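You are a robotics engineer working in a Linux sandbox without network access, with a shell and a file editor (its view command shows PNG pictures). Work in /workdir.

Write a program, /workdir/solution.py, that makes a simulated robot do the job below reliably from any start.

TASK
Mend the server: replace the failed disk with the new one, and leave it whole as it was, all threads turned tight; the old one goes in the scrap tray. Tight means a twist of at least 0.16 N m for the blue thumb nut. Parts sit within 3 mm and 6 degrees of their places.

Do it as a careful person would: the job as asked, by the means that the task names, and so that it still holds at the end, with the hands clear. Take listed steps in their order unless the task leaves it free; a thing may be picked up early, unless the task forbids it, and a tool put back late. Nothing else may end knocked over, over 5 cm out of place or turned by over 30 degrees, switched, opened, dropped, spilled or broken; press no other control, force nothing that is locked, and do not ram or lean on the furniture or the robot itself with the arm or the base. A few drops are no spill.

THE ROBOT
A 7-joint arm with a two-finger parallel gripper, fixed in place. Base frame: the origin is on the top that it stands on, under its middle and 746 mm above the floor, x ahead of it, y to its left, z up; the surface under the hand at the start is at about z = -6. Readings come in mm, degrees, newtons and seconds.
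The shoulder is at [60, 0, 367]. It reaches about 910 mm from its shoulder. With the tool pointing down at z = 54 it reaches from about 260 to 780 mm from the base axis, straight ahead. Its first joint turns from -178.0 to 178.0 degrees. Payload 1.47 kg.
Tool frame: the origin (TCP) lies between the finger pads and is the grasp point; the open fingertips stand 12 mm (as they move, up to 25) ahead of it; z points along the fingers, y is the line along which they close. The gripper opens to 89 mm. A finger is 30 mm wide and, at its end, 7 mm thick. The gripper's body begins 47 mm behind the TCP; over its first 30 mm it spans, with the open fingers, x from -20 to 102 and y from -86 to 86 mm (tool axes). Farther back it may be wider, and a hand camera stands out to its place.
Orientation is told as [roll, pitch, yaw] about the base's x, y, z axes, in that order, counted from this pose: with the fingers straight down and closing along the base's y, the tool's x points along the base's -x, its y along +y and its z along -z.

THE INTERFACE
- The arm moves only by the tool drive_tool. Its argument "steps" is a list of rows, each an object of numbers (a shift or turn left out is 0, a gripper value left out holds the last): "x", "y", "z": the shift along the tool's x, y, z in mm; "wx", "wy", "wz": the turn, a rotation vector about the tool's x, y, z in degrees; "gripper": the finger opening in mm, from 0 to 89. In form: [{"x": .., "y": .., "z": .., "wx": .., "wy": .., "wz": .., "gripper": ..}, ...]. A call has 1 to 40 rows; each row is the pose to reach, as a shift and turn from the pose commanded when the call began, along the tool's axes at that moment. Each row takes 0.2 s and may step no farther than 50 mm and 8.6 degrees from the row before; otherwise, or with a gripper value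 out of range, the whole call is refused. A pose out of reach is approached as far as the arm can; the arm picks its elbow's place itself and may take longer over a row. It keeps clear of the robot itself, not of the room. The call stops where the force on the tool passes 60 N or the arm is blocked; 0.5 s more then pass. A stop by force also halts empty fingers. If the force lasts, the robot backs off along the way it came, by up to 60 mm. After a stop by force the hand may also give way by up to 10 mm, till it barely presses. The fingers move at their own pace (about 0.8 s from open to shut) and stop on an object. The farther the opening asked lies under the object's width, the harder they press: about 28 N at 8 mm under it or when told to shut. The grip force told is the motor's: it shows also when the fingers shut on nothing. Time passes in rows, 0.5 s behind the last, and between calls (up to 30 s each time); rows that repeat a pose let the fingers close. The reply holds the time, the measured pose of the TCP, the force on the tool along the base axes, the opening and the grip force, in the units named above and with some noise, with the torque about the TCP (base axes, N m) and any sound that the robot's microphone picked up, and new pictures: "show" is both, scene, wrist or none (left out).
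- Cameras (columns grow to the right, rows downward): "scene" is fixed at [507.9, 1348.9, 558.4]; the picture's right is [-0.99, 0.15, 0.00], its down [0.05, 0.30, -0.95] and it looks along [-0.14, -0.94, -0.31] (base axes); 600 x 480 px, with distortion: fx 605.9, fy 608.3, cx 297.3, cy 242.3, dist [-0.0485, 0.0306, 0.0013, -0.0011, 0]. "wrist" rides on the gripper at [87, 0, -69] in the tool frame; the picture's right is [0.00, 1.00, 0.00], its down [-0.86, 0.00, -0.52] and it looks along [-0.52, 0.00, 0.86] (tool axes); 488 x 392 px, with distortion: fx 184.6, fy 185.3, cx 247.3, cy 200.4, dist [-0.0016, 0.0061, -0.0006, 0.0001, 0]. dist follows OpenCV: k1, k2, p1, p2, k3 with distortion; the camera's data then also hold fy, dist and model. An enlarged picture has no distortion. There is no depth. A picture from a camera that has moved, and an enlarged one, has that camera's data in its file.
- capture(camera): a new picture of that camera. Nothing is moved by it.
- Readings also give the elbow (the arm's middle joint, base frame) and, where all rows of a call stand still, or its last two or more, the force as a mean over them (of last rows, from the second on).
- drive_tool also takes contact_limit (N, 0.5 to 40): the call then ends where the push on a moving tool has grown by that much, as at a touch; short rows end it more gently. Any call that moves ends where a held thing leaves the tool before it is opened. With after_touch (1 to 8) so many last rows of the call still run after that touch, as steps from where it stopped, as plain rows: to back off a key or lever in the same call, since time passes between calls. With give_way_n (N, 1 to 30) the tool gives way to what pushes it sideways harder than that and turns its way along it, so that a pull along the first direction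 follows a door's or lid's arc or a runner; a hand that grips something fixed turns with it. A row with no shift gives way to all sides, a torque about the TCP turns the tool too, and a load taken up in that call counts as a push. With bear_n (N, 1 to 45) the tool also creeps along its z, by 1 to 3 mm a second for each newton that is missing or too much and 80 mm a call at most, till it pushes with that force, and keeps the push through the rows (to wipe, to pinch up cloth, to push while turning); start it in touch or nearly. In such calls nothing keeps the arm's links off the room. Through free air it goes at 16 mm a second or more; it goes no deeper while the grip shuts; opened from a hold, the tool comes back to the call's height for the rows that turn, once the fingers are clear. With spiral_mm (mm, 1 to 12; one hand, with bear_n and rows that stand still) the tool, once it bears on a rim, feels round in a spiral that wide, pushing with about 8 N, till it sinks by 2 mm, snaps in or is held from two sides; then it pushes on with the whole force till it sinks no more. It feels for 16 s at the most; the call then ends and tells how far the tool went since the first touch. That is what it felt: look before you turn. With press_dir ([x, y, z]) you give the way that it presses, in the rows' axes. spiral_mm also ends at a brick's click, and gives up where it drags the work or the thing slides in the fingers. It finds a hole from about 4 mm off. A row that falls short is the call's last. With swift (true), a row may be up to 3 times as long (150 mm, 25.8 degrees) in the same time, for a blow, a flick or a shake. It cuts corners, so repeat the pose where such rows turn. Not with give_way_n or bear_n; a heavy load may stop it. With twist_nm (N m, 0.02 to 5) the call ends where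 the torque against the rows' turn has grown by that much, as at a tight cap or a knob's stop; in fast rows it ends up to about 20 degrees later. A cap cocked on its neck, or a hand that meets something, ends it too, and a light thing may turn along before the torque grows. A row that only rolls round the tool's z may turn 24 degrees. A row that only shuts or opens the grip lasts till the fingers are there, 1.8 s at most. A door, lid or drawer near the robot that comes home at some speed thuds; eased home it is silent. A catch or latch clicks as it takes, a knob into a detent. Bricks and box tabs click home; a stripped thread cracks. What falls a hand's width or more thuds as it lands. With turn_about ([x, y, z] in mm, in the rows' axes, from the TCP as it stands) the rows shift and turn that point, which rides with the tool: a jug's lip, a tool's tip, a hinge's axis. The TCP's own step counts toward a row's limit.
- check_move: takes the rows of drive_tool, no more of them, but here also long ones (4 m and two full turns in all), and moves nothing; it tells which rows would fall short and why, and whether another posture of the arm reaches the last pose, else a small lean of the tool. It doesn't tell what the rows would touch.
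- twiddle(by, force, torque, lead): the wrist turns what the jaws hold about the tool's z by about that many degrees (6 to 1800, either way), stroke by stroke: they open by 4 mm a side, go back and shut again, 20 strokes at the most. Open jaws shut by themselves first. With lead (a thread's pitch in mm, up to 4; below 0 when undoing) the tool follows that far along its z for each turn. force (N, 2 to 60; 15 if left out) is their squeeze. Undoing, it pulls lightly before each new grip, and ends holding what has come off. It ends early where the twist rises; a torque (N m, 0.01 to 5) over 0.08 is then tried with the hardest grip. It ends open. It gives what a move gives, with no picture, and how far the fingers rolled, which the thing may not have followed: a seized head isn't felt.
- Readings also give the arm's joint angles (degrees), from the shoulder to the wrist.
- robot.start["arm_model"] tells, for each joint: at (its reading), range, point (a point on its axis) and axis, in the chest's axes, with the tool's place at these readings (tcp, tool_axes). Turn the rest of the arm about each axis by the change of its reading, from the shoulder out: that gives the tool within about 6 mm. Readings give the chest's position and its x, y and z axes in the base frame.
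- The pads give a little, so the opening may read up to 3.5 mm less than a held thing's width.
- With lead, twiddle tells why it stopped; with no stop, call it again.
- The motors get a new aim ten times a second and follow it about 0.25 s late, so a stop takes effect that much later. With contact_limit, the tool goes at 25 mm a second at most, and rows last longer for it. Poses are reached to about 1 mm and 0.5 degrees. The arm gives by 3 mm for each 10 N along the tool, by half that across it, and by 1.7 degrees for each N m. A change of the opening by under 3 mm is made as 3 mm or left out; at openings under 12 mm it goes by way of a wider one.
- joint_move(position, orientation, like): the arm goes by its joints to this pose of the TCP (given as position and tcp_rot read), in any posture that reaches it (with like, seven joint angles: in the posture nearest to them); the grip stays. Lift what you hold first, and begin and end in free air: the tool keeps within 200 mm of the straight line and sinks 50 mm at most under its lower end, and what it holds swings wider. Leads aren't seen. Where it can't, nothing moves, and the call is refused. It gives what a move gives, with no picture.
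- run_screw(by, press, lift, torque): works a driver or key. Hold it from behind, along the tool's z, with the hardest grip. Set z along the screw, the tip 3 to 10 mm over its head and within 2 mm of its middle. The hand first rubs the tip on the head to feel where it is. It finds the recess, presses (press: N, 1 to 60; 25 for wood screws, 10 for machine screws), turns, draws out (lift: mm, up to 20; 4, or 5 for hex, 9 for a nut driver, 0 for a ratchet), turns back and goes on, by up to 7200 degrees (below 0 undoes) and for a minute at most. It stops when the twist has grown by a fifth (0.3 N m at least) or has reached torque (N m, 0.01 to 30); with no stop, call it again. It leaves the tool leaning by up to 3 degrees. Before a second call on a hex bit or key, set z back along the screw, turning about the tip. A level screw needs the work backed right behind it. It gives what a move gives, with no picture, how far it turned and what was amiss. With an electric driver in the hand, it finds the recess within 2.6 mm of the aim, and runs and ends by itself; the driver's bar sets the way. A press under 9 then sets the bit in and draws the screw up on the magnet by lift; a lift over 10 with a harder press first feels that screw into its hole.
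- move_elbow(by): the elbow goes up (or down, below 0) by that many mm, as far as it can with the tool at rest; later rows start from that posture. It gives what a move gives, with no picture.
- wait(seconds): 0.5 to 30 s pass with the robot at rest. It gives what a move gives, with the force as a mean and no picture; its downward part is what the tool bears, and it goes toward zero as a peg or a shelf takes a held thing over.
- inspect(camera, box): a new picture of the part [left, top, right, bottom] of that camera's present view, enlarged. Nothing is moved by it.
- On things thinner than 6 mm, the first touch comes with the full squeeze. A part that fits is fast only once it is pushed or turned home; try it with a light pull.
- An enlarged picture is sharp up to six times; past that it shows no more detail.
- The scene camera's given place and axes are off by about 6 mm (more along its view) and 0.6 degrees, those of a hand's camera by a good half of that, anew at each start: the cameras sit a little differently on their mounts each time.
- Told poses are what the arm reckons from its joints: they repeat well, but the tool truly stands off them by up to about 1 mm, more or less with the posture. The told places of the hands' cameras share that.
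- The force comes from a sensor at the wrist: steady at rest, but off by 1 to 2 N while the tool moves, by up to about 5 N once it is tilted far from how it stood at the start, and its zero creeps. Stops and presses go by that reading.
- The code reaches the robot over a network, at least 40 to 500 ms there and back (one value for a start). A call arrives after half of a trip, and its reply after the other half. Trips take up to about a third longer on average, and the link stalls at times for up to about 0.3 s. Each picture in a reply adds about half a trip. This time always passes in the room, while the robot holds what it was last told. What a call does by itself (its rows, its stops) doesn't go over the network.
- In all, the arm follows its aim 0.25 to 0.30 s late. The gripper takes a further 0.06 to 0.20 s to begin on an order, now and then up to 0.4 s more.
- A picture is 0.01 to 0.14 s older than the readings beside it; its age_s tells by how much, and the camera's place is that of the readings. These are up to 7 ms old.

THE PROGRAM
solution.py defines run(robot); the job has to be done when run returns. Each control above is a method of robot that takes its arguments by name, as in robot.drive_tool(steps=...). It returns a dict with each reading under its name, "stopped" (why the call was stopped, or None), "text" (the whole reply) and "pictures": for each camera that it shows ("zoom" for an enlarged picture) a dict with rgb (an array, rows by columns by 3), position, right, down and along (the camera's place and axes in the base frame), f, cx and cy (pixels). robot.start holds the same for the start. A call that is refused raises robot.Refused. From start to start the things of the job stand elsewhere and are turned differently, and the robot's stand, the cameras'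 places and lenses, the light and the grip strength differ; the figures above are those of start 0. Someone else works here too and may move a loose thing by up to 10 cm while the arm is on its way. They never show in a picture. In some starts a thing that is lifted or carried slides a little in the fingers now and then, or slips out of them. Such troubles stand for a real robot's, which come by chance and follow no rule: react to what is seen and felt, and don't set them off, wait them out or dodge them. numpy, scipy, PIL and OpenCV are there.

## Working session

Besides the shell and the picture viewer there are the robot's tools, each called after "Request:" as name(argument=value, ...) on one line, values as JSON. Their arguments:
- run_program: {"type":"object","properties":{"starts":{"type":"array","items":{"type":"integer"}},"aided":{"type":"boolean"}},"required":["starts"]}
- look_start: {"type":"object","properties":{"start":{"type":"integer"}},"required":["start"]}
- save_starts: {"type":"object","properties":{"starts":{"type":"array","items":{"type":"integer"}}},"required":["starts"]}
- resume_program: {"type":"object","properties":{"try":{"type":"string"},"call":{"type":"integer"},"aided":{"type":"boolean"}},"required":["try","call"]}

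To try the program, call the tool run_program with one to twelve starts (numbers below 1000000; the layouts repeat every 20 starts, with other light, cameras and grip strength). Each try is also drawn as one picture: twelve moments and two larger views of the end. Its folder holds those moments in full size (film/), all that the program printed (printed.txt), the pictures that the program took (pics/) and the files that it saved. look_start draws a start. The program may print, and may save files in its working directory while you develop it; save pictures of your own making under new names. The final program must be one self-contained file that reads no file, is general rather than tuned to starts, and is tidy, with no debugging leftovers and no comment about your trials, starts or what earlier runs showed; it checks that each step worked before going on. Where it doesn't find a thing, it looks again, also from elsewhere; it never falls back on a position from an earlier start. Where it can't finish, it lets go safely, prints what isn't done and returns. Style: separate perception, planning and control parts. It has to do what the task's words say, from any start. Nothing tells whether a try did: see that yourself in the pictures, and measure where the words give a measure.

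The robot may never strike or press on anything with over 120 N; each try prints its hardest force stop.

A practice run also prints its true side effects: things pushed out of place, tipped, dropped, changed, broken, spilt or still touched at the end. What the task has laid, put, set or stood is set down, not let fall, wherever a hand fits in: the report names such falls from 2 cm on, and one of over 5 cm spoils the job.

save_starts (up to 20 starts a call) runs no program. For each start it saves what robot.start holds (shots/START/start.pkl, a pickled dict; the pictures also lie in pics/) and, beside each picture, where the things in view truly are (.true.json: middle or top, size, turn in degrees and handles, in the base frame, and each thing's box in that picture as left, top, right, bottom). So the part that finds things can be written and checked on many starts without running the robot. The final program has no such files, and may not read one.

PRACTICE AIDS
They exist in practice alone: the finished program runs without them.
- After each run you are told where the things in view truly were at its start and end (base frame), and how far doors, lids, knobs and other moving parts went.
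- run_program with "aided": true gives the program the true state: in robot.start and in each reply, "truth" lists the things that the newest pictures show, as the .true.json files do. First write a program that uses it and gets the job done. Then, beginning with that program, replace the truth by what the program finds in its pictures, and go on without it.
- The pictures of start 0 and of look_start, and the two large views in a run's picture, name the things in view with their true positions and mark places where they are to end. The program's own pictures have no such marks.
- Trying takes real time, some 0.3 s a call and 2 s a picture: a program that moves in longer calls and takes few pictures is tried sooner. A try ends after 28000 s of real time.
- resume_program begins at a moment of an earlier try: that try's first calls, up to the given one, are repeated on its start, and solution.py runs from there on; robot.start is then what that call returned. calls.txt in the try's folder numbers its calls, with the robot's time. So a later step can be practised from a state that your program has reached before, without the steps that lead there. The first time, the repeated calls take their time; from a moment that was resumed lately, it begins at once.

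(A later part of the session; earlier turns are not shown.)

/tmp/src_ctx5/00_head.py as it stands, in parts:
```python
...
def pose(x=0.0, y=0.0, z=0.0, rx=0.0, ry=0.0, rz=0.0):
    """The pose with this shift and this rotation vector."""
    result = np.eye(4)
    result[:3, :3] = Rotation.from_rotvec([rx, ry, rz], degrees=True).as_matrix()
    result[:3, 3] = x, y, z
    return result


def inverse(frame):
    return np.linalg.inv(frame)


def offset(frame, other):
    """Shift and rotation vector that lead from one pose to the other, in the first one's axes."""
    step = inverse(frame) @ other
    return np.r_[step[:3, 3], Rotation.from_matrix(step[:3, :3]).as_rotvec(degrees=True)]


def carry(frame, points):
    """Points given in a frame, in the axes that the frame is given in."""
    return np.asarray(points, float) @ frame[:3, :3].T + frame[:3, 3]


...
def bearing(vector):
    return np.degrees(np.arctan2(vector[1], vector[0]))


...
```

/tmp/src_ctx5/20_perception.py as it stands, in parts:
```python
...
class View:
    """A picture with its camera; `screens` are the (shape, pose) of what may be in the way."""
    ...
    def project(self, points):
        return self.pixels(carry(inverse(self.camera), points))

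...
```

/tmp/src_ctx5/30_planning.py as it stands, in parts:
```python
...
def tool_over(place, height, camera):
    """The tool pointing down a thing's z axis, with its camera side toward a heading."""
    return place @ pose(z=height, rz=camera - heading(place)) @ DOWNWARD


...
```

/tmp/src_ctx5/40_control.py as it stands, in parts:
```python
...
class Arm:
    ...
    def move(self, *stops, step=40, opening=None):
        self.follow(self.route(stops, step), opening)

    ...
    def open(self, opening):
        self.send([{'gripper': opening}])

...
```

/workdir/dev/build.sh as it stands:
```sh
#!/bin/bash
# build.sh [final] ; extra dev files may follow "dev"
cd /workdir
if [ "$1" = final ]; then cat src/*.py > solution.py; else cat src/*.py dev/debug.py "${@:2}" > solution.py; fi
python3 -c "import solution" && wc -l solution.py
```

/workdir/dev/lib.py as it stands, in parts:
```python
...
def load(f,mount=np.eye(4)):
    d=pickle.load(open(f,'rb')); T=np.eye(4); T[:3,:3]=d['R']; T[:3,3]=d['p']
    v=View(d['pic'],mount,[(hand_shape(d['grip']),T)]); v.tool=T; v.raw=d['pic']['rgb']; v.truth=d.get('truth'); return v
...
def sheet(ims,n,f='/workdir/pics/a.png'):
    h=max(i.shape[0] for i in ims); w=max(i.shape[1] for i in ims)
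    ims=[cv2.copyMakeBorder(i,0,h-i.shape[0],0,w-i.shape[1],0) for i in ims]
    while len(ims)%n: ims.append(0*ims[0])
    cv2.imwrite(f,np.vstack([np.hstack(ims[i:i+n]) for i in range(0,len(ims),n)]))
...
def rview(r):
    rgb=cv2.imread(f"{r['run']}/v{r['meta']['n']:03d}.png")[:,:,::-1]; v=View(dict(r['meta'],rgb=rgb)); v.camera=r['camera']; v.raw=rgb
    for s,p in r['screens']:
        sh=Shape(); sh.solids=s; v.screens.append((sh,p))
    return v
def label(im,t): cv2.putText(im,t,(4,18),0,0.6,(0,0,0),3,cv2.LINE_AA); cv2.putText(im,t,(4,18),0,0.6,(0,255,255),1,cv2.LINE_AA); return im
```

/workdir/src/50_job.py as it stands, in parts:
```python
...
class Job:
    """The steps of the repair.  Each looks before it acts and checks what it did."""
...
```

Request:
run_program(starts=[0,1,2,3,4,5,6,7,8,9,10,11], aided=true)

```text
start 0: the program ran to its end; ended at 436 s after 234 calls; force stops 0; side effects: nas failed was dropped, not set down; picture: runs/023_start0/film.png
truly, at the start (base frame, mm): silver hood middle [389.0, 300.0, 124.0], turned -126.0 degrees; new disk middle [284.0, 191.0, 54.0], turned -126.0 degrees; blue thumb nut middle [423.0, 347.0, 157.0], turned 155.0 degrees; blue thumb nut middle [354.0, 253.0, 156.0], turned -91.0 degrees; scrap tray top [230.0, 100.0, 4.0], turned -126.0 degrees; server case middle [389.0, 300.0, 80.0], turned -126.0 degrees; small green work tray middle [397.0, 294.0, 11.0], turned -126.0 degrees
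truly, at the end (base frame, mm): yellow clamp bar middle [379.0, 147.0, 5.0], turned -127.0 degrees; twin fan deck middle [232.0, 416.0, 1.0], turned -126.0 degrees; silver hood middle [433.0, 480.0, 40.0], turned -126.0 degrees; good disk middle [409.0, 329.0, 68.0], turned -126.0 degrees; good disk middle [395.0, 309.0, 68.0], turned -126.0 degrees; new disk middle [284.0, 191.0, 54.0], turned -126.0 degrees; good disk middle [367.0, 271.0, 68.0], turned -126.0 degrees; blue thumb nut middle [545.0, 386.0, 7.0], turned -126.0 degrees; blue thumb nut middle [491.0, 424.0, 7.0], turned 59.0 degrees; failed disk middle [390.0, 305.0, 124.0], turned -126.0 degrees; scrap tray top [230.0, 100.0, 4.0], turned -126.0 degrees; server case middle [388.0, 300.0, 80.0], turned -126.0 degrees; small green work tray middle [397.0, 294.0, 11.0], turned -126.0 degrees; server leaflet middle [617.0, 139.0, 126.0], turned -128.0 degrees; scrap tray middle [230.0, 100.0, 15.0], turned -126.0 degrees
Trouble: stopped in row 15: the held thing left the tool.
Trouble: FORCED: the held thing left the tool.
Trouble: FORCED: the held thing left the tool.
Trouble: the failed disk cannot be made out.
Not done: scrap the failed disk; fit the new disk; put back the clamp bar; put back the fan deck; put back the hood; tighten the second thumb nut; tighten the first thumb nut; check that the second thumb nut is still tight.
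t 436.0

start 1: the program ran to its end; ended at 693 s after 429 calls; force stops 1, the hardest at 75 N; side effects: none; picture: runs/023_start1/film.png
truly, at the start (base frame, mm): silver hood middle [400.0, -339.0, 122.0], turned -77.0 degrees; new disk middle [415.0, -489.0, 52.0], turned -77.0 degrees; blue thumb nut middle [386.0, -282.0, 153.0], turned -77.0 degrees; blue thumb nut middle [413.0, -395.0, 153.0], turned -77.0 degrees; scrap tray top [449.0, -589.0, 2.0], turned -77.0 degrees; server leaflet middle [668.0, -217.0, 124.0], turned -81.0 degrees; server case middle [400.0, -339.0, 78.0], turned -77.0 degrees; small green work tray middle [409.0, -337.0, 9.0], turned -77.0 degrees
truly, at the end (base frame, mm): yellow clamp bar middle [400.0, -339.0, 125.0], turned -77.0 degrees; twin fan deck middle [399.0, -340.0, 137.0], turned -76.0 degrees; silver hood middle [362.0, -128.0, 38.0], turned -164.0 degrees; good disk middle [391.0, -304.0, 66.0], turned -76.0 degrees; good disk middle [397.0, -327.0, 66.0], turned -76.0 degrees; new disk middle [403.0, -351.0, 66.0], turned -76.0 degrees; good disk middle [408.0, -374.0, 66.0], turned -76.0 degrees; blue thumb nut middle [455.0, -161.0, 5.0], turned 165.0 degrees; blue thumb nut middle [537.0, -470.0, 5.0], turned 106.0 degrees; failed disk middle [447.0, -590.0, 5.0], turned -180.0 degrees; scrap tray top [449.0, -589.0, 2.0], turned -77.0 degrees; server case middle [400.0, -339.0, 78.0], turned -76.0 degrees; small green work tray middle [409.0, -337.0, 9.0], turned -77.0 degrees; server leaflet middle [668.0, -217.0, 124.0], turned -81.0 degrees; scrap tray middle [449.0, -589.0, 13.0], turned -77.0 degrees
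Trouble: FORCED: the held thing left the tool.
Trouble: FORCED: the held thing left the tool.
Trouble: FORCED: the held thing left the tool.
Trouble: FORCED: the held thing left the tool.
Trouble: stopped in row 3: the force on the tool passed its limit at 75 N (the readings are from after the stop).
Not done: put back the hood; tighten the second thumb nut; tighten the first thumb nut; check that the second thumb nut is still tight.
t 692.7

start 2: the program ran to its end; ended at 485 s after 262 calls; force stops 0; side effects: nas failed was dropped, not set down; picture: runs/023_start2/film.png
truly, at the start (base frame, mm): silver hood middle [501.0, -157.0, 130.0], turned -179.0 degrees; new disk middle [351.0, -139.0, 59.0], turned -179.0 degrees; blue thumb nut middle [559.0, -157.0, 162.0], turned 2.0 degrees; blue thumb nut middle [443.0, -158.0, 162.0], turned -99.0 degrees; scrap tray top [246.0, -150.0, 9.0], turned -179.0 degrees; server leaflet middle [565.0, -434.0, 132.0], turned -176.0 degrees; server case middle [501.0, -157.0, 85.0], turned -179.0 degrees; scrap tray middle [246.0, -150.0, 20.0], turned -179.0 degrees; small green work tray middle [501.0, -167.0, 16.0], turned -179.0 degrees
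truly, at the end (base frame, mm): yellow clamp bar middle [342.0, -260.0, 10.0], turned -179.0 degrees; twin fan deck middle [500.0, -73.0, 12.0], turned -178.0 degrees; silver hood middle [670.0, -85.0, 45.0], turned 180.0 degrees; good disk middle [536.0, -156.0, 73.0], turned -179.0 degrees; good disk middle [512.0, -157.0, 73.0], turned -179.0 degrees; new disk middle [350.0, -139.0, 59.0], turned -179.0 degrees; good disk middle [464.0, -158.0, 73.0], turned -179.0 degrees; blue thumb nut middle [662.0, -231.0, 12.0], turned -65.0 degrees; blue thumb nut middle [662.0, -166.0, 12.0], turned 68.0 degrees; failed disk middle [489.0, -147.0, 113.0], turned -179.0 degrees; scrap tray top [245.0, -150.0, 9.0], turned -179.0 degrees; server case middle [500.0, -157.0, 85.0], turned -179.0 degrees; small green work tray middle [501.0, -167.0, 16.0], turned -179.0 degrees; server leaflet middle [565.0, -434.0, 132.0], turned -176.0 degrees; scrap tray middle [245.0, -150.0, 20.0], turned -179.0 degrees
Trouble: FORCED: the held thing left the tool.
Trouble: FORCED: the held thing left the tool.
Trouble: FORCED: the held thing left the tool.
Trouble: FORCED: the held thing left the tool.
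Trouble: the failed disk cannot be made out.
Not done: scrap the failed disk; fit the new disk; put back the clamp bar; put back the fan deck; put back the hood; tighten the second thumb nut; tighten the first thumb nut; check that the second thumb nut is still tight.
t 484.9

start 3: the program ran to its end; ended at 582 s after 276 calls; force stops 0; side effects: none; picture: runs/023_start3/film.png
truly, at the start (base frame, mm): silver hood middle [488.0, -177.0, 127.0], turned 175.0 degrees; new disk middle [341.0, -144.0, 57.0], turned 175.0 degrees; blue thumb nut middle [546.0, -183.0, 159.0], turned 175.0 degrees; blue thumb nut middle [430.0, -172.0, 159.0], turned 175.0 degrees; scrap tray top [235.0, -144.0, 7.0], turned 175.0 degrees; server case middle [488.0, -177.0, 83.0], turned 175.0 degrees
truly, at the end (base frame, mm): yellow clamp bar middle [321.0, -262.0, 8.0], turned 175.0 degrees; twin fan deck middle [507.0, 16.0, 4.0], turned 175.0 degrees; silver hood middle [665.0, -123.0, 43.0], turned 175.0 degrees; good disk middle [524.0, -181.0, 71.0], turned 175.0 degrees; good disk middle [500.0, -178.0, 71.0], turned 175.0 degrees; new disk middle [399.0, -12.0, 7.0], turned -95.0 degrees; good disk middle [452.0, -174.0, 71.0], turned 175.0 degrees; blue thumb nut middle [642.0, -268.0, 10.0], turned 108.0 degrees; blue thumb nut middle [647.0, -203.0, 10.0], turned -20.0 degrees; failed disk middle [234.0, -149.0, 11.0], turned -108.0 degrees; scrap tray top [235.0, -144.0, 7.0], turned 175.0 degrees; server case middle [488.0, -177.0, 83.0], turned 175.0 degrees; small green work tray middle [487.0, -187.0, 14.0], turned 175.0 degrees; server leaflet middle [493.0, -486.0, 130.0], turned 178.0 degrees
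Trouble: FORCED: the held thing left the tool.
Trouble: the arm fell short of its aim.
Not done: fit the new disk; put back the clamp bar; put back the fan deck; put back the hood; tighten the second thumb nut; tighten the first thumb nut; check that the second thumb nut is still tight.
t 582.3

start 4: the program ran to its end; ended at 650 s after 346 calls; force stops 0; side effects: none; picture: runs/023_start4/film.png
truly, at the start (base frame, mm): silver hood middle [401.0, -303.0, 128.0], turned -59.0 degrees; new disk middle [462.0, -442.0, 57.0], turned -59.0 degrees; blue thumb nut middle [371.0, -254.0, 159.0], turned -59.0 degrees; blue thumb nut middle [431.0, -353.0, 159.0], turned -59.0 degrees; scrap tray top [525.0, -526.0, 7.0], turned -59.0 degrees; server case middle [401.0, -303.0, 83.0], turned -59.0 degrees; small green work tray middle [410.0, -298.0, 14.0], turned -59.0 degrees
truly, at the end (base frame, mm): yellow clamp bar middle [143.0, -278.0, 2.0], turned -63.0 degrees; twin fan deck middle [236.0, -406.0, 4.0], turned -58.0 degrees; silver hood middle [300.0, -103.0, 43.0], turned -58.0 degrees; good disk middle [382.0, -273.0, 71.0], turned -58.0 degrees; good disk middle [394.0, -293.0, 71.0], turned -58.0 degrees; new disk middle [379.0, -462.0, 9.0], turned -149.0 degrees; good disk middle [419.0, -334.0, 71.0], turned -58.0 degrees; blue thumb nut middle [401.0, -117.0, 10.0], turned -105.0 degrees; blue thumb nut middle [571.0, -388.0, 10.0], turned -153.0 degrees; failed disk middle [521.0, -530.0, 11.0], turned -153.0 degrees; scrap tray top [525.0, -526.0, 7.0], turned -59.0 degrees; server case middle [400.0, -303.0, 83.0], turned -58.0 degrees; small green work tray middle [410.0, -298.0, 14.0], turned -59.0 degrees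; server leaflet middle [638.0, -137.0, 130.0], turned -53.0 degrees; scrap tray middle [525.0, -526.0, 18.0], turned -59.0 degrees
Trouble: FORCED: the held thing left the tool.
Trouble: FORCED: the held thing left the tool.
Trouble: FORCED: the held thing left the tool.
Trouble: FORCED: the held thing left the tool.
Trouble: the new disk is not to be seen.
Not done: fit the new disk; put back the clamp bar; put back the fan deck; put back the hood; tighten the second thumb nut; tighten the first thumb nut; check that the second thumb nut is still tight.
t 650.4

start 5: the program ran to its end; ended at 707 s after 374 calls; force stops 2, the hardest at 96 N; side effects: none; picture: runs/023_start5/film.png
truly, at the start (base frame, mm): silver hood middle [538.0, -179.0, 125.0], turned -171.0 degrees; new disk middle [387.0, -182.0, 54.0], turned -171.0 degrees; blue thumb nut middle [595.0, -170.0, 157.0], turned -110.0 degrees; blue thumb nut middle [481.0, -188.0, 157.0], turned 46.0 degrees; scrap tray top [285.0, -208.0, 4.0], turned -171.0 degrees; server case middle [538.0, -179.0, 80.0], turned -171.0 degrees; scrap tray middle [285.0, -208.0, 15.0], turned -171.0 degrees
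truly, at the end (base frame, mm): yellow clamp bar middle [538.0, -180.0, 127.0], turned -171.0 degrees; twin fan deck middle [461.0, -110.0, 7.0], turned -169.0 degrees; silver hood middle [508.0, 12.0, 34.0], turned -171.0 degrees; good disk middle [573.0, -174.0, 68.0], turned -171.0 degrees; good disk middle [550.0, -178.0, 68.0], turned -171.0 degrees; new disk middle [526.0, -181.0, 68.0], turned -171.0 degrees; good disk middle [502.0, -185.0, 68.0], turned -171.0 degrees; blue thumb nut middle [686.0, -91.0, 7.0], turned 100.0 degrees; blue thumb nut middle [695.0, -156.0, 7.0], turned -43.0 degrees; failed disk middle [286.0, -214.0, 8.0], turned -115.0 degrees; scrap tray top [285.0, -208.0, 4.0], turned -171.0 degrees; server case middle [538.0, -180.0, 80.0], turned -171.0 degrees; small green work tray middle [540.0, -189.0, 11.0], turned -171.0 degrees; scrap tray middle [285.0, -208.0, 15.0], turned -171.0 degrees
Trouble: FORCED: the held thing left the tool.
Trouble: FORCED: the held thing left the tool.
Trouble: stopped in row 5: the force on the tool passed its limit at 60 N (the readings are from after the stop).
Trouble: stopped in row 5: the force on the tool passed its limit at 96 N (the readings are from after the stop).
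Not done: put back the fan deck; put back the hood; tighten the second thumb nut; tighten the first thumb nut; check that the second thumb nut is still tight.
t 706.2

start 6: the program ran to its end; ended at 1143 s after 668 calls; force stops 0; side effects: none; picture: runs/023_start6/film.png
truly, at the start (base frame, mm): silver hood middle [492.0, -103.0, 126.0], turned -177.0 degrees; new disk middle [341.0, -90.0, 55.0], turned -177.0 degrees; blue thumb nut middle [550.0, -100.0, 158.0], turned 107.0 degrees; blue thumb nut middle [434.0, -106.0, 158.0], turned 89.0 degrees
truly, at the end (base frame, mm): silver hood middle [491.0, -104.0, 125.0], turned -177.0 degrees; blue thumb nut middle [549.0, -101.0, 157.0], turned -38.0 degrees; blue thumb nut middle [434.0, -107.0, 157.0], turned -174.0 degrees; failed disk middle [236.0, -112.0, 9.0], turned -111.0 degrees; scrap tray top [237.0, -106.0, 5.0], turned -177.0 degrees; server case middle [491.0, -104.0, 81.0], turned -177.0 degrees; small green work tray middle [492.0, -113.0, 12.0], turned -177.0 degrees; server leaflet middle [517.0, -383.0, 128.0], turned -179.0 degrees; scrap tray middle [237.0, -106.0, 16.0], turned -177.0 degrees
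Trouble: FORCED: the held thing left the tool.
Trouble: FORCED: the held thing left the tool.
Trouble: FORCED: the held thing left the tool.
Trouble: stopped in row 5: the held thing left the tool.
Trouble: FORCED: the held thing left the tool.
Trouble: FORCED: the held thing left the tool.
Trouble: FORCED: the held thing left the tool.
The server is mended.
t 1143.4

start 7: the program ran to its end; ended at 617 s after 289 calls; force stops 0; side effects: nas failed was dropped, not set down; picture: runs/023_start7/film.png
truly, at the start (base frame, mm): silver hood middle [304.0, -399.0, 126.0], turned -82.0 degrees; new disk middle [306.0, -551.0, 56.0], turned -82.0 degrees; blue thumb nut middle [296.0, -342.0, 158.0], turned -39.0 degrees; blue thumb nut middle [312.0, -457.0, 159.0], turned -106.0 degrees; scrap tray top [331.0, -653.0, 6.0], turned -82.0 degrees; server case middle [304.0, -399.0, 82.0], turned -82.0 degrees
truly, at the end (base frame, mm): 
Trouble: FORCED: the held thing left the tool.
Trouble: FORCED: the held thing left the tool.
Trouble: FORCED: the held thing left the tool.
Trouble: FORCED: the held thing left the tool.
Trouble: the failed disk is not to be seen.
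Not done: scrap the failed disk; fit the new disk; put back the clamp bar; put back the fan deck; put back the hood; tighten the second thumb nut; tighten the first thumb nut; check that the second thumb nut is still tight.
t 616.6

start 8: the program ran to its end; ended at 647 s after 384 calls; force stops 0; side effects: none; picture: runs/023_start8/film.png
truly, at the start (base frame, mm): silver hood middle [436.0, -275.0, 127.0], turned -59.0 degrees; new disk middle [495.0, -414.0, 56.0], turned -59.0 degrees; blue thumb nut middle [406.0, -225.0, 158.0], turned -59.0 degrees; blue thumb nut middle [465.0, -325.0, 158.0], turned -59.0 degrees; scrap tray top [557.0, -499.0, 6.0], turned -59.0 degrees; server case middle [436.0, -275.0, 82.0], turned -59.0 degrees; small green work tray middle [444.0, -270.0, 13.0], turned -59.0 degrees; scrap tray middle [557.0, -499.0, 17.0], turned -59.0 degrees; server leaflet middle [654.0, -43.0, 129.0], turned -61.0 degrees
truly, at the end (base frame, mm): yellow clamp bar middle [343.0, -465.0, 1.0], turned -67.0 degrees; twin fan deck middle [263.0, -373.0, 3.0], turned -64.0 degrees; silver hood middle [331.0, -77.0, 42.0], turned -59.0 degrees; good disk middle [417.0, -244.0, 70.0], turned -59.0 degrees; good disk middle [429.0, -265.0, 70.0], turned -59.0 degrees; new disk middle [442.0, -286.0, 70.0], turned -59.0 degrees; good disk middle [454.0, -306.0, 70.0], turned -59.0 degrees; blue thumb nut middle [436.0, -88.0, 9.0], turned -45.0 degrees; blue thumb nut middle [603.0, -361.0, 9.0], turned -106.0 degrees; failed disk middle [554.0, -502.0, 10.0], turned -146.0 degrees; scrap tray top [557.0, -500.0, 6.0], turned -59.0 degrees; server case middle [436.0, -275.0, 82.0], turned -59.0 degrees; scrap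 tray middle [557.0, -500.0, 17.0], turned -59.0 degrees; small green work tray middle [444.0, -270.0, 13.0], turned -59.0 degrees
Trouble: FORCED: the held thing left the tool.
Trouble: FORCED: the held thing left the tool.
Trouble: FORCED: the held thing left the tool.
Trouble: the fingers met something on their way to the clamp bar.
Trouble: the fingers met something on their way to the clamp bar.
Not done: put back the clamp bar; put back the fan deck; put back the hood; tighten the second thumb nut; tighten the first thumb nut; check that the second thumb nut is still tight.
t 646.7

start 9: the program ran to its end; ended at 514 s after 251 calls; force stops 0; side effects: nas failed was dropped, not set down; picture: runs/023_start9/film.png
truly, at the start (base frame, mm): silver hood middle [395.0, -269.0, 130.0], turned 180.0 degrees; new disk middle [246.0, -247.0, 59.0], turned 180.0 degrees; blue thumb nut middle [453.0, -269.0, 161.0], turned 180.0 degrees; blue thumb nut middle [337.0, -268.0, 161.0], turned -90.0 degrees
truly, at the end (base frame, mm): yellow clamp bar middle [236.0, -369.0, 10.0], turned -180.0 degrees; twin fan deck middle [397.0, -74.0, 6.0], turned 180.0 degrees; silver hood middle [566.0, -199.0, 46.0], turned 180.0 degrees; good disk middle [431.0, -269.0, 73.0], turned 180.0 degrees; good disk middle [407.0, -269.0, 73.0], turned 180.0 degrees; new disk middle [246.0, -247.0, 59.0], turned 180.0 degrees; good disk middle [359.0, -268.0, 73.0], turned 180.0 degrees; blue thumb nut middle [555.0, -344.0, 12.0], turned -60.0 degrees; blue thumb nut middle [555.0, -280.0, 12.0], turned 115.0 degrees; failed disk middle [382.0, -283.0, 111.0], turned -163.0 degrees; scrap tray top [141.0, -256.0, 9.0], turned 180.0 degrees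; server case middle [395.0, -269.0, 85.0], turned 180.0 degrees; small green work tray middle [395.0, -279.0, 16.0], turned 180.0 degrees; server leaflet middle [372.0, -577.0, 132.0], turned 179.0 degrees; scrap tray middle [141.0, -256.0, 20.0], turned 180.0 degrees
Trouble: FORCED: the held thing left the tool.
Trouble: the failed disk cannot be made out.
Not done: scrap the failed disk; fit the new disk; put back the clamp bar; put back the fan deck; put back the hood; tighten the second thumb nut; tighten the first thumb nut; check that the second thumb nut is still tight.
t 513.5

start 10: the program ran to its end; ended at 521 s after 302 calls; force stops 0; side effects: none; picture: runs/023_start10/film.png
truly, at the start (base frame, mm): silver hood middle [497.0, -176.0, 124.0], turned -173.0 degrees; new disk middle [346.0, -174.0, 53.0], turned -173.0 degrees; blue thumb nut middle [555.0, -169.0, 155.0], turned -173.0 degrees; blue thumb nut middle [440.0, -183.0, 156.0], turned 119.0 degrees; scrap tray top [243.0, -197.0, 3.0], turned -173.0 degrees; server case middle [497.0, -176.0, 79.0], turned -173.0 degrees; small green work tray middle [499.0, -186.0, 10.0], turned -173.0 degrees; scrap tray middle [243.0, -197.0, 14.0], turned -173.0 degrees
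truly, at the end (base frame, mm): yellow clamp bar middle [350.0, -295.0, 4.0], turned -173.0 degrees; twin fan deck middle [475.0, 17.0, 0.0], turned -173.0 degrees; silver hood middle [657.0, -87.0, 40.0], turned -173.0 degrees; good disk middle [533.0, -172.0, 67.0], turned -173.0 degrees; good disk middle [509.0, -175.0, 67.0], turned -173.0 degrees; new disk middle [502.0, -175.0, 123.0], turned -173.0 degrees; good disk middle [461.0, -181.0, 67.0], turned -173.0 degrees; blue thumb nut middle [665.0, -233.0, 6.0], turned -125.0 degrees; blue thumb nut middle [657.0, -167.0, 6.0], turned -131.0 degrees; failed disk middle [244.0, -206.0, 7.0], turned -117.0 degrees; scrap tray top [243.0, -197.0, 3.0], turned -173.0 degrees; server case middle [497.0, -176.0, 79.0], turned -173.0 degrees; small green work tray middle [498.0, -186.0, 10.0], turned -173.0 degrees; server leaflet middle [439.0, -465.0, 126.0], turned -169.0 degrees; scrap tray middle [243.0, -197.0, 14.0], turned -173.0 degrees
Trouble: FORCED: the held thing left the tool.
Trouble: FORCED: the held thing left the tool.
Trouble: the fingers met something on their way to the new disk.
Not done: fit the new disk; put back the clamp bar; put back the fan deck; put back the hood; tighten the second thumb nut; tighten the first thumb nut; check that the second thumb nut is still tight.
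t 520.6

start 11: the program ran to its end; ended at 467 s after 248 calls; force stops 0; side effects: nas failed was dropped, not set down; picture: runs/023_start11/film.png
truly, at the start (base frame, mm): silver hood middle [416.0, -225.0, 123.0], turned -176.0 degrees; new disk middle [265.0, -216.0, 52.0], turned -176.0 degrees; blue thumb nut middle [474.0, -221.0, 154.0], turned -176.0 degrees; blue thumb nut middle [358.0, -230.0, 154.0], turned -176.0 degrees; scrap tray top [161.0, -234.0, 2.0], turned -176.0 degrees; server case middle [416.0, -225.0, 78.0], turned -176.0 degrees
truly, at the end (base frame, mm): yellow clamp bar middle [263.0, -337.0, 3.0], turned -176.0 degrees; twin fan deck middle [403.0, -30.0, -1.0], turned -176.0 degrees; silver hood middle [593.0, -304.0, 38.0], turned -175.0 degrees; good disk middle [452.0, -223.0, 66.0], turned -176.0 degrees; good disk middle [428.0, -224.0, 66.0], turned -176.0 degrees; new disk middle [265.0, -216.0, 52.0], turned -176.0 degrees; good disk middle [380.0, -228.0, 66.0], turned -176.0 degrees; blue thumb nut middle [572.0, -159.0, 5.0], turned -76.0 degrees; blue thumb nut middle [576.0, -225.0, 5.0], turned 14.0 degrees; failed disk middle [-136.0, -290.0, -4.0], turned 122.0 degrees; scrap tray top [161.0, -234.0, 2.0], turned -176.0 degrees; scrap tray middle [161.0, -234.0, 13.0], turned -176.0 degrees; server case middle [416.0, -225.0, 78.0], turned -176.0 degrees; small green work tray middle [417.0, -235.0, 9.0], turned -176.0 degrees
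Trouble: FORCED: the held thing left the tool.
Trouble: FORCED: the held thing left the tool.
Trouble: the arm fell short of its aim.
Not done: scrap the failed disk; fit the new disk; put back the clamp bar; put back the fan deck; put back the hood; tighten the second thumb nut; tighten the first thumb nut; check that the second thumb nut is still tight.
t 466.4
```

```bash
cd /workdir && cat > dev/drops.py <<'E'
exec(open('/workdir/dev/lib.py').read())
def drops(pat):
    out=[]
    for f in sorted(glob.glob(f'/workdir/runs/{pat}*/drop*.pkl'),key=lambda f:(f.split('/')[3][:3],int(f.split('start')[1].split('/')[0]),f)):
        d=pickle.load(open(f,'rb')); d['run']=f.rsplit('/',1)[0]; d['id']=d['run'].split('/')[-1][1:3]+'.'+d['run'].split('start')[1]+'.'+f.split('drop')[1][:-4]
        for v in d['views']: v['run']=d['run']
        out.append(d)
    return out
TN={'hood':'silver hood','fan deck':'twin fan deck','clamp bar':'yellow clamp bar','failed disk':'failed disk','new disk':'new disk'}
def true_of(d):
    for t in d['truth'] or []:
        if t.get('name')==TN[d['name']]: return t
if __name__=='__main__':
    ims=[]
    for d in drops(sys.argv[1]):
        t=true_of(d); S=d['places']['server']; v=rview(d['views'][int(sys.argv[2]) if len(sys.argv)>2 else 0])
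        c=np.array(t['middle']) if t else d['last'][:3,3]*(1,1,0)
        print(d['id'],d['name'],'from',offset(S,d['last'])[:3].round(),'to',carry(inverse(S),c).round() if t else None,[x['meta']['n'] for x in d['views']])
        p=v.project(c); s=v.focal/np.linalg.norm(c-v.camera[:3,3])*115
        M=np.array([[s/110,0,p[0]-s],[0,s/110,p[1]-s]]); im=cv2.warpAffine(v.raw[:,:,::-1].copy(),M,(220,220),flags=cv2.WARP_INVERSE_MAP|cv2.INTER_AREA)
        ims.append(label((255*(im/255.)**.75).astype('u1'),d['id'][3:]+' '+d['name'][:6]))
    sheet(ims,8)
E
python3 - <<'E'
import pickle
d=pickle.load(open('/workdir/runs/023_start0/drop1.pkl','rb')); print(d['truth'][:2])
E
python3 dev/drops.py 023
```

```text
[{'name': 'yellow clamp bar', 'centre': [379.0, 147.0, 5.0], 'size': [134.0, 24.0, 10.0], 'yaw': -127.0, 'tilt': 0, 'foot_top_z': [0.0, 10.0]}, {'name': 'silver hood', 'centre': [433.0, 480.0, 40.0], 'size': [148.0, 86.0, 81.0], 'yaw': -126.0, 'tilt': 0, 'foot_top_z': [0.0, 80.0]}]Traceback (most recent call last):
  File "/workdir/dev/drops.py", line 17, in <module>
    c=np.array(t['middle']) if t else d['last'][:3,3]*(1,1,0)
               ~^^^^^^^^^^
KeyError: 'middle'
```

```bash
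cd /workdir && sed -i "s/t\['middle'\]/t['centre']/; s/.round() if t else None,/.round() if t else None,t and (t['tilt'],round(wrap(t['yaw']-heading(S),180))),/" dev/drops.py && python3 dev/drops.py 023
```

```text
23.0.1 clamp bar from [-159.  -99.  188.] to [-129.  -82.    5.] (0, -1) [40, 41, 42]
23.0.2 failed disk from [-14.   0. 189.] to [  5.   2. 124.] (38, 0) [54, 55, 56]
23.1.1 new disk from [ 12.  -1. 176.] to [ 13.  -7. 126.] (8, 0) [60, 61, 62]
23.1.2 clamp bar from [ -0.   0. 167.] to [ -1.   0. 127.] (0, -1) [81, 82, 83]
23.1.3 fan deck from [  -1. -194.  129.] to [   1. -184.    1.] (0, -13) [92, 93, 94]
23.1.4 hood from [-67.   4. 189.] to [-214.   14.   40.] (0, -88) [111, 112, 113]
23.2.1 hood from [172.  68. 103.] to [171.  70.  39.] (0, -1) [27, 28, 29]
23.2.2 fan deck from [  1. 127. 189.] to [ 1. 84.  6.] (180, 1) [36, 37, 38]
23.2.3 clamp bar from [-161.  -99.   57.] to [-160. -100.    5.] (0, 0) [47, 48, 49]
23.2.4 failed disk from [-13.   0. 168.] to [-11.  11. 108.] (62, 0) [58, 59, 60]
23.3.1 new disk from [-12.  -1. 188.] to [-104.  157.    5.] (85, -90) [60, 61, 62]
23.4.1 fan deck from [ -1.  -0. 188.] to [  0.  -1. 138.] (0, 0) [34, 35, 36]
23.4.2 clamp bar from [-156. -183.   40.] to [-156. -207.   -1.] (180, -5) [50, 51, 52]
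23.4.3 failed disk from [ 11.  -1. 189.] to [12. -0. 69.] (0, 0) [64, 65, 66]
23.4.4 new disk from [ 12.   0. 182.] to [ 125. -102.    6.] (91, 89) [83, 84, 85]
23.5.1 clamp bar from [-160.  -99.  129.] to [-158. -100.    6.] (0, 1) [68, 69, 70]
23.5.2 fan deck from [-38.  45. 189.] to [-65.  80.   7.] (0, 2) [85, 86, 87]
23.6.1 fan deck from [  0. 195.   9.] to [ -0. 182.  -0.] (0, 0) [35, 36, 37]
23.6.2 clamp bar from [-159. -100.   26.] to [-160. -101.    4.] (0, 0) [45, 46, 47]
23.6.3 failed disk from [-13.  -1. 173.] to [-12.   0.  68.] (1, 0) [56, 57, 58]
23.6.4 clamp bar from [-239. -118.  189.] to [-240. -118.    5.] (0, 1) [92, 93, 94]
23.6.5 fan deck from [  0.  -0. 167.] to [ -1.   1. 138.] (0, 1) [110, 111, 112]
23.6.6 hood from [170. -91. 100.] to [169. -91.  38.] (0, -1) [121, 122, 123]
23.7.1 hood from [  1.   0. 188.] to [  0.   1. 122.] (0, 0) [27, 28, 29]
23.7.2 fan deck from [  0. -67. 189.] to [ -3. -99.   7.] (3, 9) [42, 43, 44]
23.7.3 clamp bar from [   0. -190.  177.] to None None [54, 55, 56]
23.7.4 failed disk from [ 13.   0. 190.] to None None [68, 69, 70]
23.8.1 failed disk from [ 54.   0. 190.] to [13. -1. 68.] (0, 0) [51, 52, 53]
23.8.2 new disk from [ 13.  -0. 169.] to [13. -2. 68.] (0, 0) [71, 72, 73]
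23.8.3 clamp bar from [ 79. -93. 189.] to [ 117. -177.   -0.] (180, -8) [89, 90, 91]
23.9.1 failed disk from [-12.   0. 189.] to [-13. -14. 104.] (49, 17) [51, 52, 53]
23.10.1 failed disk from [-13.  -0. 189.] to [-13.  -5. 123.] (6, 0) [51, 52, 53]
23.10.2 new disk from [-12.  -0. 183.] to [  5.  -0. 123.] (38, 0) [72, 73, 74]
23.11.1 clamp bar from [ -0.   0. 189.] to [ -1.  -0. 126.] (0, 0) [41, 42, 43]
23.11.2 failed disk from [-256.   63.  174.] to [-556.  -26.   -1.] (90, -62) [60, 61]
```

View /workdir/pics/a.png

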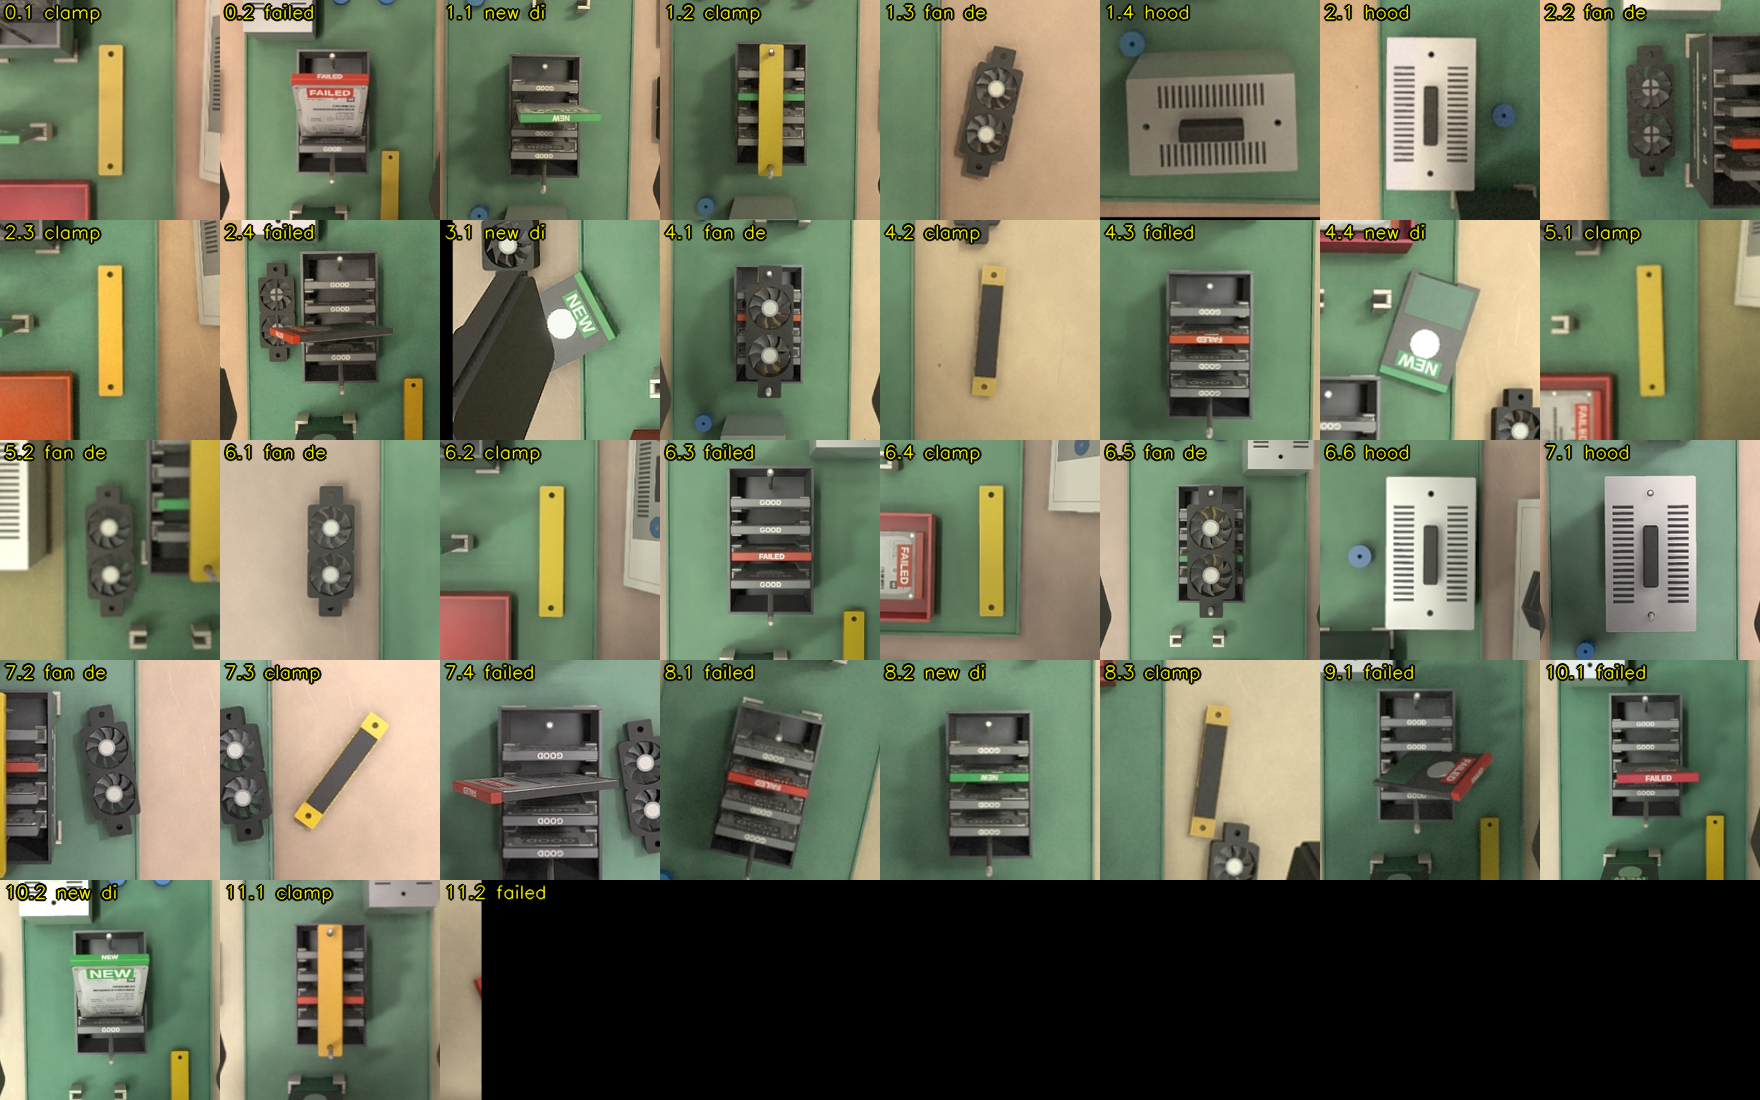

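```bash
cd /workdir && for s in 1 5 3 11; do echo == $s; grep -n -B3 -E 'passed its limit|fell short' runs/023_start$s/log.txt | grep -v '!!' | grep -v '^--' | cut -c1-210 | tail -7; done; python3 - <<'E'
import json,glob
f=sorted(glob.glob('/workdir/shots/0/pics/*.true.json')); print(f)
for t in json.load(open(f[0])): print({k:v for k,v in t.items() if k in('name','centre','size','yaw','tilt','foot_top_z','top')})
E
```

```text
== 1
595-  687.4     locate_among v119 hood sup 0.94 at [-2.9 -0.3 19.8  0.1  0.3] d [ 7.63  0.13  0.    0.   -0.   -0.02] 0.3s
596-  689.6     send 3 {'x': 7.2, 'y': -0.3, 'z': 52.8}  -> [ -2.5   2.  169.1  -0.    0.3] F [-3.4, 6.3, 18.9] Tz -0.04 g 34.8 j -39 16 -5 126 2 38 30  
597-  689.6     locate_among v120 hood sup 0.90 at [-0.1 -0.4 19.9  0.   0.3] d [ 2.79 -0.14  0.12 -0.   -0.01 -0.03] 0.2s
598:  691.1     send 3 {'x': 2.8, 'z': 26.9}  -> [ -1.5   3.6 169.8  -0.2   0.9] F [-0.6, 0.7, 3.1] Tz 0.01 g 32.0 j -41 16 -4 125 0 39 32 STOP 3: the force on the tool passed its limit at 75 N (the readings a 
== 5
496-  679.2     send 4 {'x': -64.8, 'y': -81.6, 'z': 30.5, 'wz': -1.8}  -> [-64.9  82.4 213.5   1.6   0.2] F [-0.2, 0.5, -1.1] Tz 0.0 g 59.5 j -17 0 2 138 0 42 -26  
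497-  679.2     locate_among v094 fan deck sup 0.99 at [-65.1  81.4  -0.1   1.8   2.4] d [-0.11 -0.21  0.07 -0.    0.01  0.01] 0.2s
498:  681.8     send 5 {'y': 3.1, 'z': 144.4, 'wx': 2.4}  -> [-65.   79.2 110.8   1.4   1.7] F [-1.0, 0.8, 0.0] Tz -0.02 g 59.5 j -17 16 1 139 2 26 -28 STOP 5: the force on the tool passed its limit at 60 N (th
515-  691.5  > find fan deck
516-  694.2     send 4 {'x': -64.5, 'y': -80.7, 'z': 30.5, 'wz': -1.9}  -> [-64.8  80.7 212.9   1.9   0.2] F [-0.1, 0.5, -1.1] Tz 0.01 g 59.5 j -16 0 1 138 0 42 -26  
517-  694.2     locate_among v097 fan deck sup 1.00 at [-64.5  80.9   0.3   1.8   0.1] d [-0.35  0.23 -0.36 -0.   -0.02 -0.03] 0.2s
518:  696.8     send 5 {'x': -0.4, 'z': 143.7}  -> [-64.3  81.1  96.7   1.8   0.4] F [-1.0, 1.9, 0.8] Tz -0.01 g 62.9 j -16 18 0 140 0 23 -26 STOP 5: the force on the tool passed its limit at 96 N (the readings
== 3
370-  575.2     send 9 {'wx': 30.0, 'wz': -52.0}  -> [172.6  17.4 312.9 -31.4  30.1] F [0.4, 0.0, 0.8] Tz -0.01 g 79.9 j -26 15 12 111 -30 29 45  
371-  575.2     locate_among v078 new disk sup 0.62 at [192.9  21.4  -2.9  89.3   3. ] d [  2.98 -20.23  -3.56  -2.12  -2.14   0.61] 2.1s
372-  581.3     send 17 {'wx': -60.0, 'wz': 103.9}  -> [ 172.4   18.2  312.7 -130.8   29.9] F [0.6, 0.2, 0.7] Tz -0.02 g 79.9 j -5 63 -5 24 -20 111 124  
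== 11
339-  462.9     locate_among v062 failed disk sup 0.33 at [-251.9   46.6    3.7  -90.9    2.3] d [-16.45  -4.16   2.52  -2.63   2.75 179.08] 1.2s
340-  462.9  > hunt failed disk
341-  465.5     send 6 {'z': -100.0, 'wy': 30.0}  -> [-255.5   62.9  302.4  -89.6   26.7] F [-0.2, 0.2, -0.1] Tz 0.01 g 79.9 j -69 -101 25 181 18 75 16  
['/workdir/shots/0/pics/000_scene.true.json', '/workdir/shots/0/pics/000_wrist.true.json']Traceback (most recent call last):
  File "<stdin>", line 3, in <module>
AttributeError: 'str' object has no attribute 'items'
```

```bash
cd /workdir && python3 - <<'E'
import cv2,numpy as np,glob
ims=[cv2.imread(f) for f in ['runs/022_start31/film/10_747s.png','runs/022_start31/film/06_282s.png']]
print([i.shape for i in ims])
cv2.imwrite('pics/a.png',np.hstack(ims))
E
```

```text
[(400, 640, 3), (400, 640, 3)]
```

View /workdir/pics/a.png

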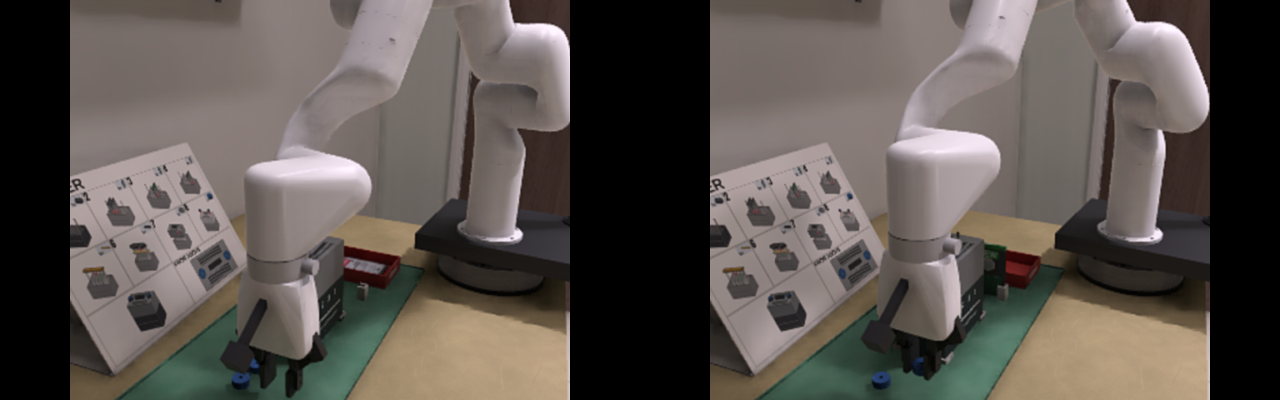

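```bash
cd /workdir && cat > dev/x4.py <<'E'

def run(robot):
    j=Job(robot); eye=np.array(robot.start['pictures']['scene']['position']); S=View(robot.start['pictures']['scene']); out=[]
    at=np.array([330,420,230.]); b=bearing(eye-at)
    for cam,g in ((b-90,30),(b,30),(b,60),(b,80)):
        j.arm.move(tool_over(pose(*at),0,cam),opening=g); j.arm.open(g)
        for c,r in (((0,0,130),200),((0,0,20),80)):
            p=S.project(at+c); s=S.focal*r/np.linalg.norm(eye-at)
            pic=robot.inspect(camera='scene',box=[int(x) for x in (p[0]-s*1.25,max(p[1]-s,0),p[0]+s*1.25,p[1]+s)])['pictures']['zoom']
            out.append((dict(pic),j.arm.tool,j.arm.opening))
    _pk.dump(out,open('hand.pkl','wb')); print(robot.start['arm_model'])
E
dev/build.sh dev dev/x4.py; python3 - <<'E'
import json,glob
d=json.load(open('/workdir/shots/0/pics/000_scene.true.json')); d=[v for v in d.values() if isinstance(v,list)][0]
for t in d: print({k:v for k,v in t.items() if k in('name','centre','size','yaw','tilt','foot_top_z','top')})
import collections
c=collections.Counter()
for f in glob.glob('/workdir/shots/*/pics/000_scene.true.json'):
    for t in [v for v in json.load(open(f)).values() if isinstance(v,list)][0]: c[t['name']]+=1
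print(c)
E
```

```text
1613 solution.py
{'name': 'silver hood', 'centre': [389.0, 300.0, 124.0], 'size': [148.0, 86.0, 81.0], 'yaw': -126.0, 'tilt': 0, 'foot_top_z': [84.0, 165.0]}
{'name': 'new disk', 'centre': [284.0, 191.0, 54.0], 'size': [7.0, 70.0, 108.0], 'yaw': -126.0, 'tilt': 0, 'foot_top_z': [0.0, 108.0]}
{'name': 'blue thumb nut', 'centre': [423.0, 347.0, 157.0], 'size': [25.0, 25.0, 14.0], 'yaw': 155.0, 'tilt': 0, 'foot_top_z': [150.0, 164.0]}
{'name': 'blue thumb nut', 'centre': [354.0, 253.0, 156.0], 'size': [25.0, 25.0, 14.0], 'yaw': -91.0, 'tilt': 0, 'foot_top_z': [149.0, 163.0]}
{'name': 'scrap tray', 'top': [230.0, 100.0, 4.0], 'size': [98.0, 132.0], 'yaw': -126.0}
{'name': 'server case', 'centre': [389.0, 300.0, 80.0], 'size': [148.0, 86.0, 160.0], 'yaw': -126.0, 'tilt': 0, 'foot_top_z': [0.0, 160.0]}
{'name': 'small green work tray', 'centre': [397.0, 294.0, 11.0], 'size': [660.0, 280.0, 34.0], 'yaw': -126.0, 'tilt': 0, 'foot_top_z': [-6.0, 28.0]}
Counter({'blue thumb nut': 40, 'scrap tray': 26, 'silver hood': 20, 'new disk': 20, 'server case': 14, 'small green work tray': 10, 'server leaflet': 6})
```

Request:
run_program(starts=[0], aided=true)

```text
start 0: the program ran to its end; ended at 19 s after 17 calls; force stops 0; side effects: none; picture: runs/024_start0/film.png
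truly, at the start (base frame, mm): silver hood middle [389.0, 300.0, 124.0], turned -126.0 degrees; new disk middle [284.0, 191.0, 54.0], turned -126.0 degrees; blue thumb nut middle [423.0, 347.0, 157.0], turned 155.0 degrees; blue thumb nut middle [354.0, 253.0, 156.0], turned -91.0 degrees; scrap tray top [230.0, 100.0, 4.0], turned -126.0 degrees; server case middle [389.0, 300.0, 80.0], turned -126.0 degrees; small green work tray middle [397.0, 294.0, 11.0], turned -126.0 degrees
truly, at the end (base frame, mm): silver hood middle [389.0, 300.0, 124.0], turned -126.0 degrees; new disk middle [284.0, 191.0, 54.0], turned -126.0 degrees; blue thumb nut middle [423.0, 347.0, 157.0], turned 155.0 degrees; blue thumb nut middle [354.0, 253.0, 156.0], turned -91.0 degrees; server case middle [389.0, 300.0, 80.0], turned -126.0 degrees; small green work tray middle [397.0, 294.0, 11.0], turned -126.0 degrees; scrap tray middle [230.0, 100.0, 15.0], turned -126.0 degrees; server leaflet middle [617.0, 139.0, 126.0], turned -128.0 degrees
{'at': [43.76, -2.23, 7.27, 105.47, 0.32, 76.73, -129.02], 'range': [[-175.0, 175.0], [-116.0, 118.0], [-175.0, 175.0], [-3.0, 181.0], [-175.0, 175.0], [-95.0, 178.0], [-175.0, 175.0]], 'point': [[60.0, 0.0, 0.0], [60.0, 0.0, 0.0], [51.8, -7.9, 292.8], [84.8, 32.9, 294.8], [305.7, 305.9, 291.7], [305.7, 305.9, 291.7], [353.5, 364.9, 194.8]], 'axis': [[0.0, 0.0, 1.0], [-0.6916, 0.7223, 0.0], [-0.0281, -0.0269, 0.9992], [-0.7774, 0.629, -0.0049], [0.6132, 0.7559, -0.2293], [-0.7766, 0.63, 0.0004], [-0.0002, 0.0005, -1.0]], 'slides': [False, False, False, False, False, False, False], 'tcp': [353.5, 365.0, 45.0], 'tool_axes': [[-1.0, 0.0006, 0.0002], [0.0006, 1.0, 0.0005], [-0.0002, 0.0005, -1.0]]}
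```

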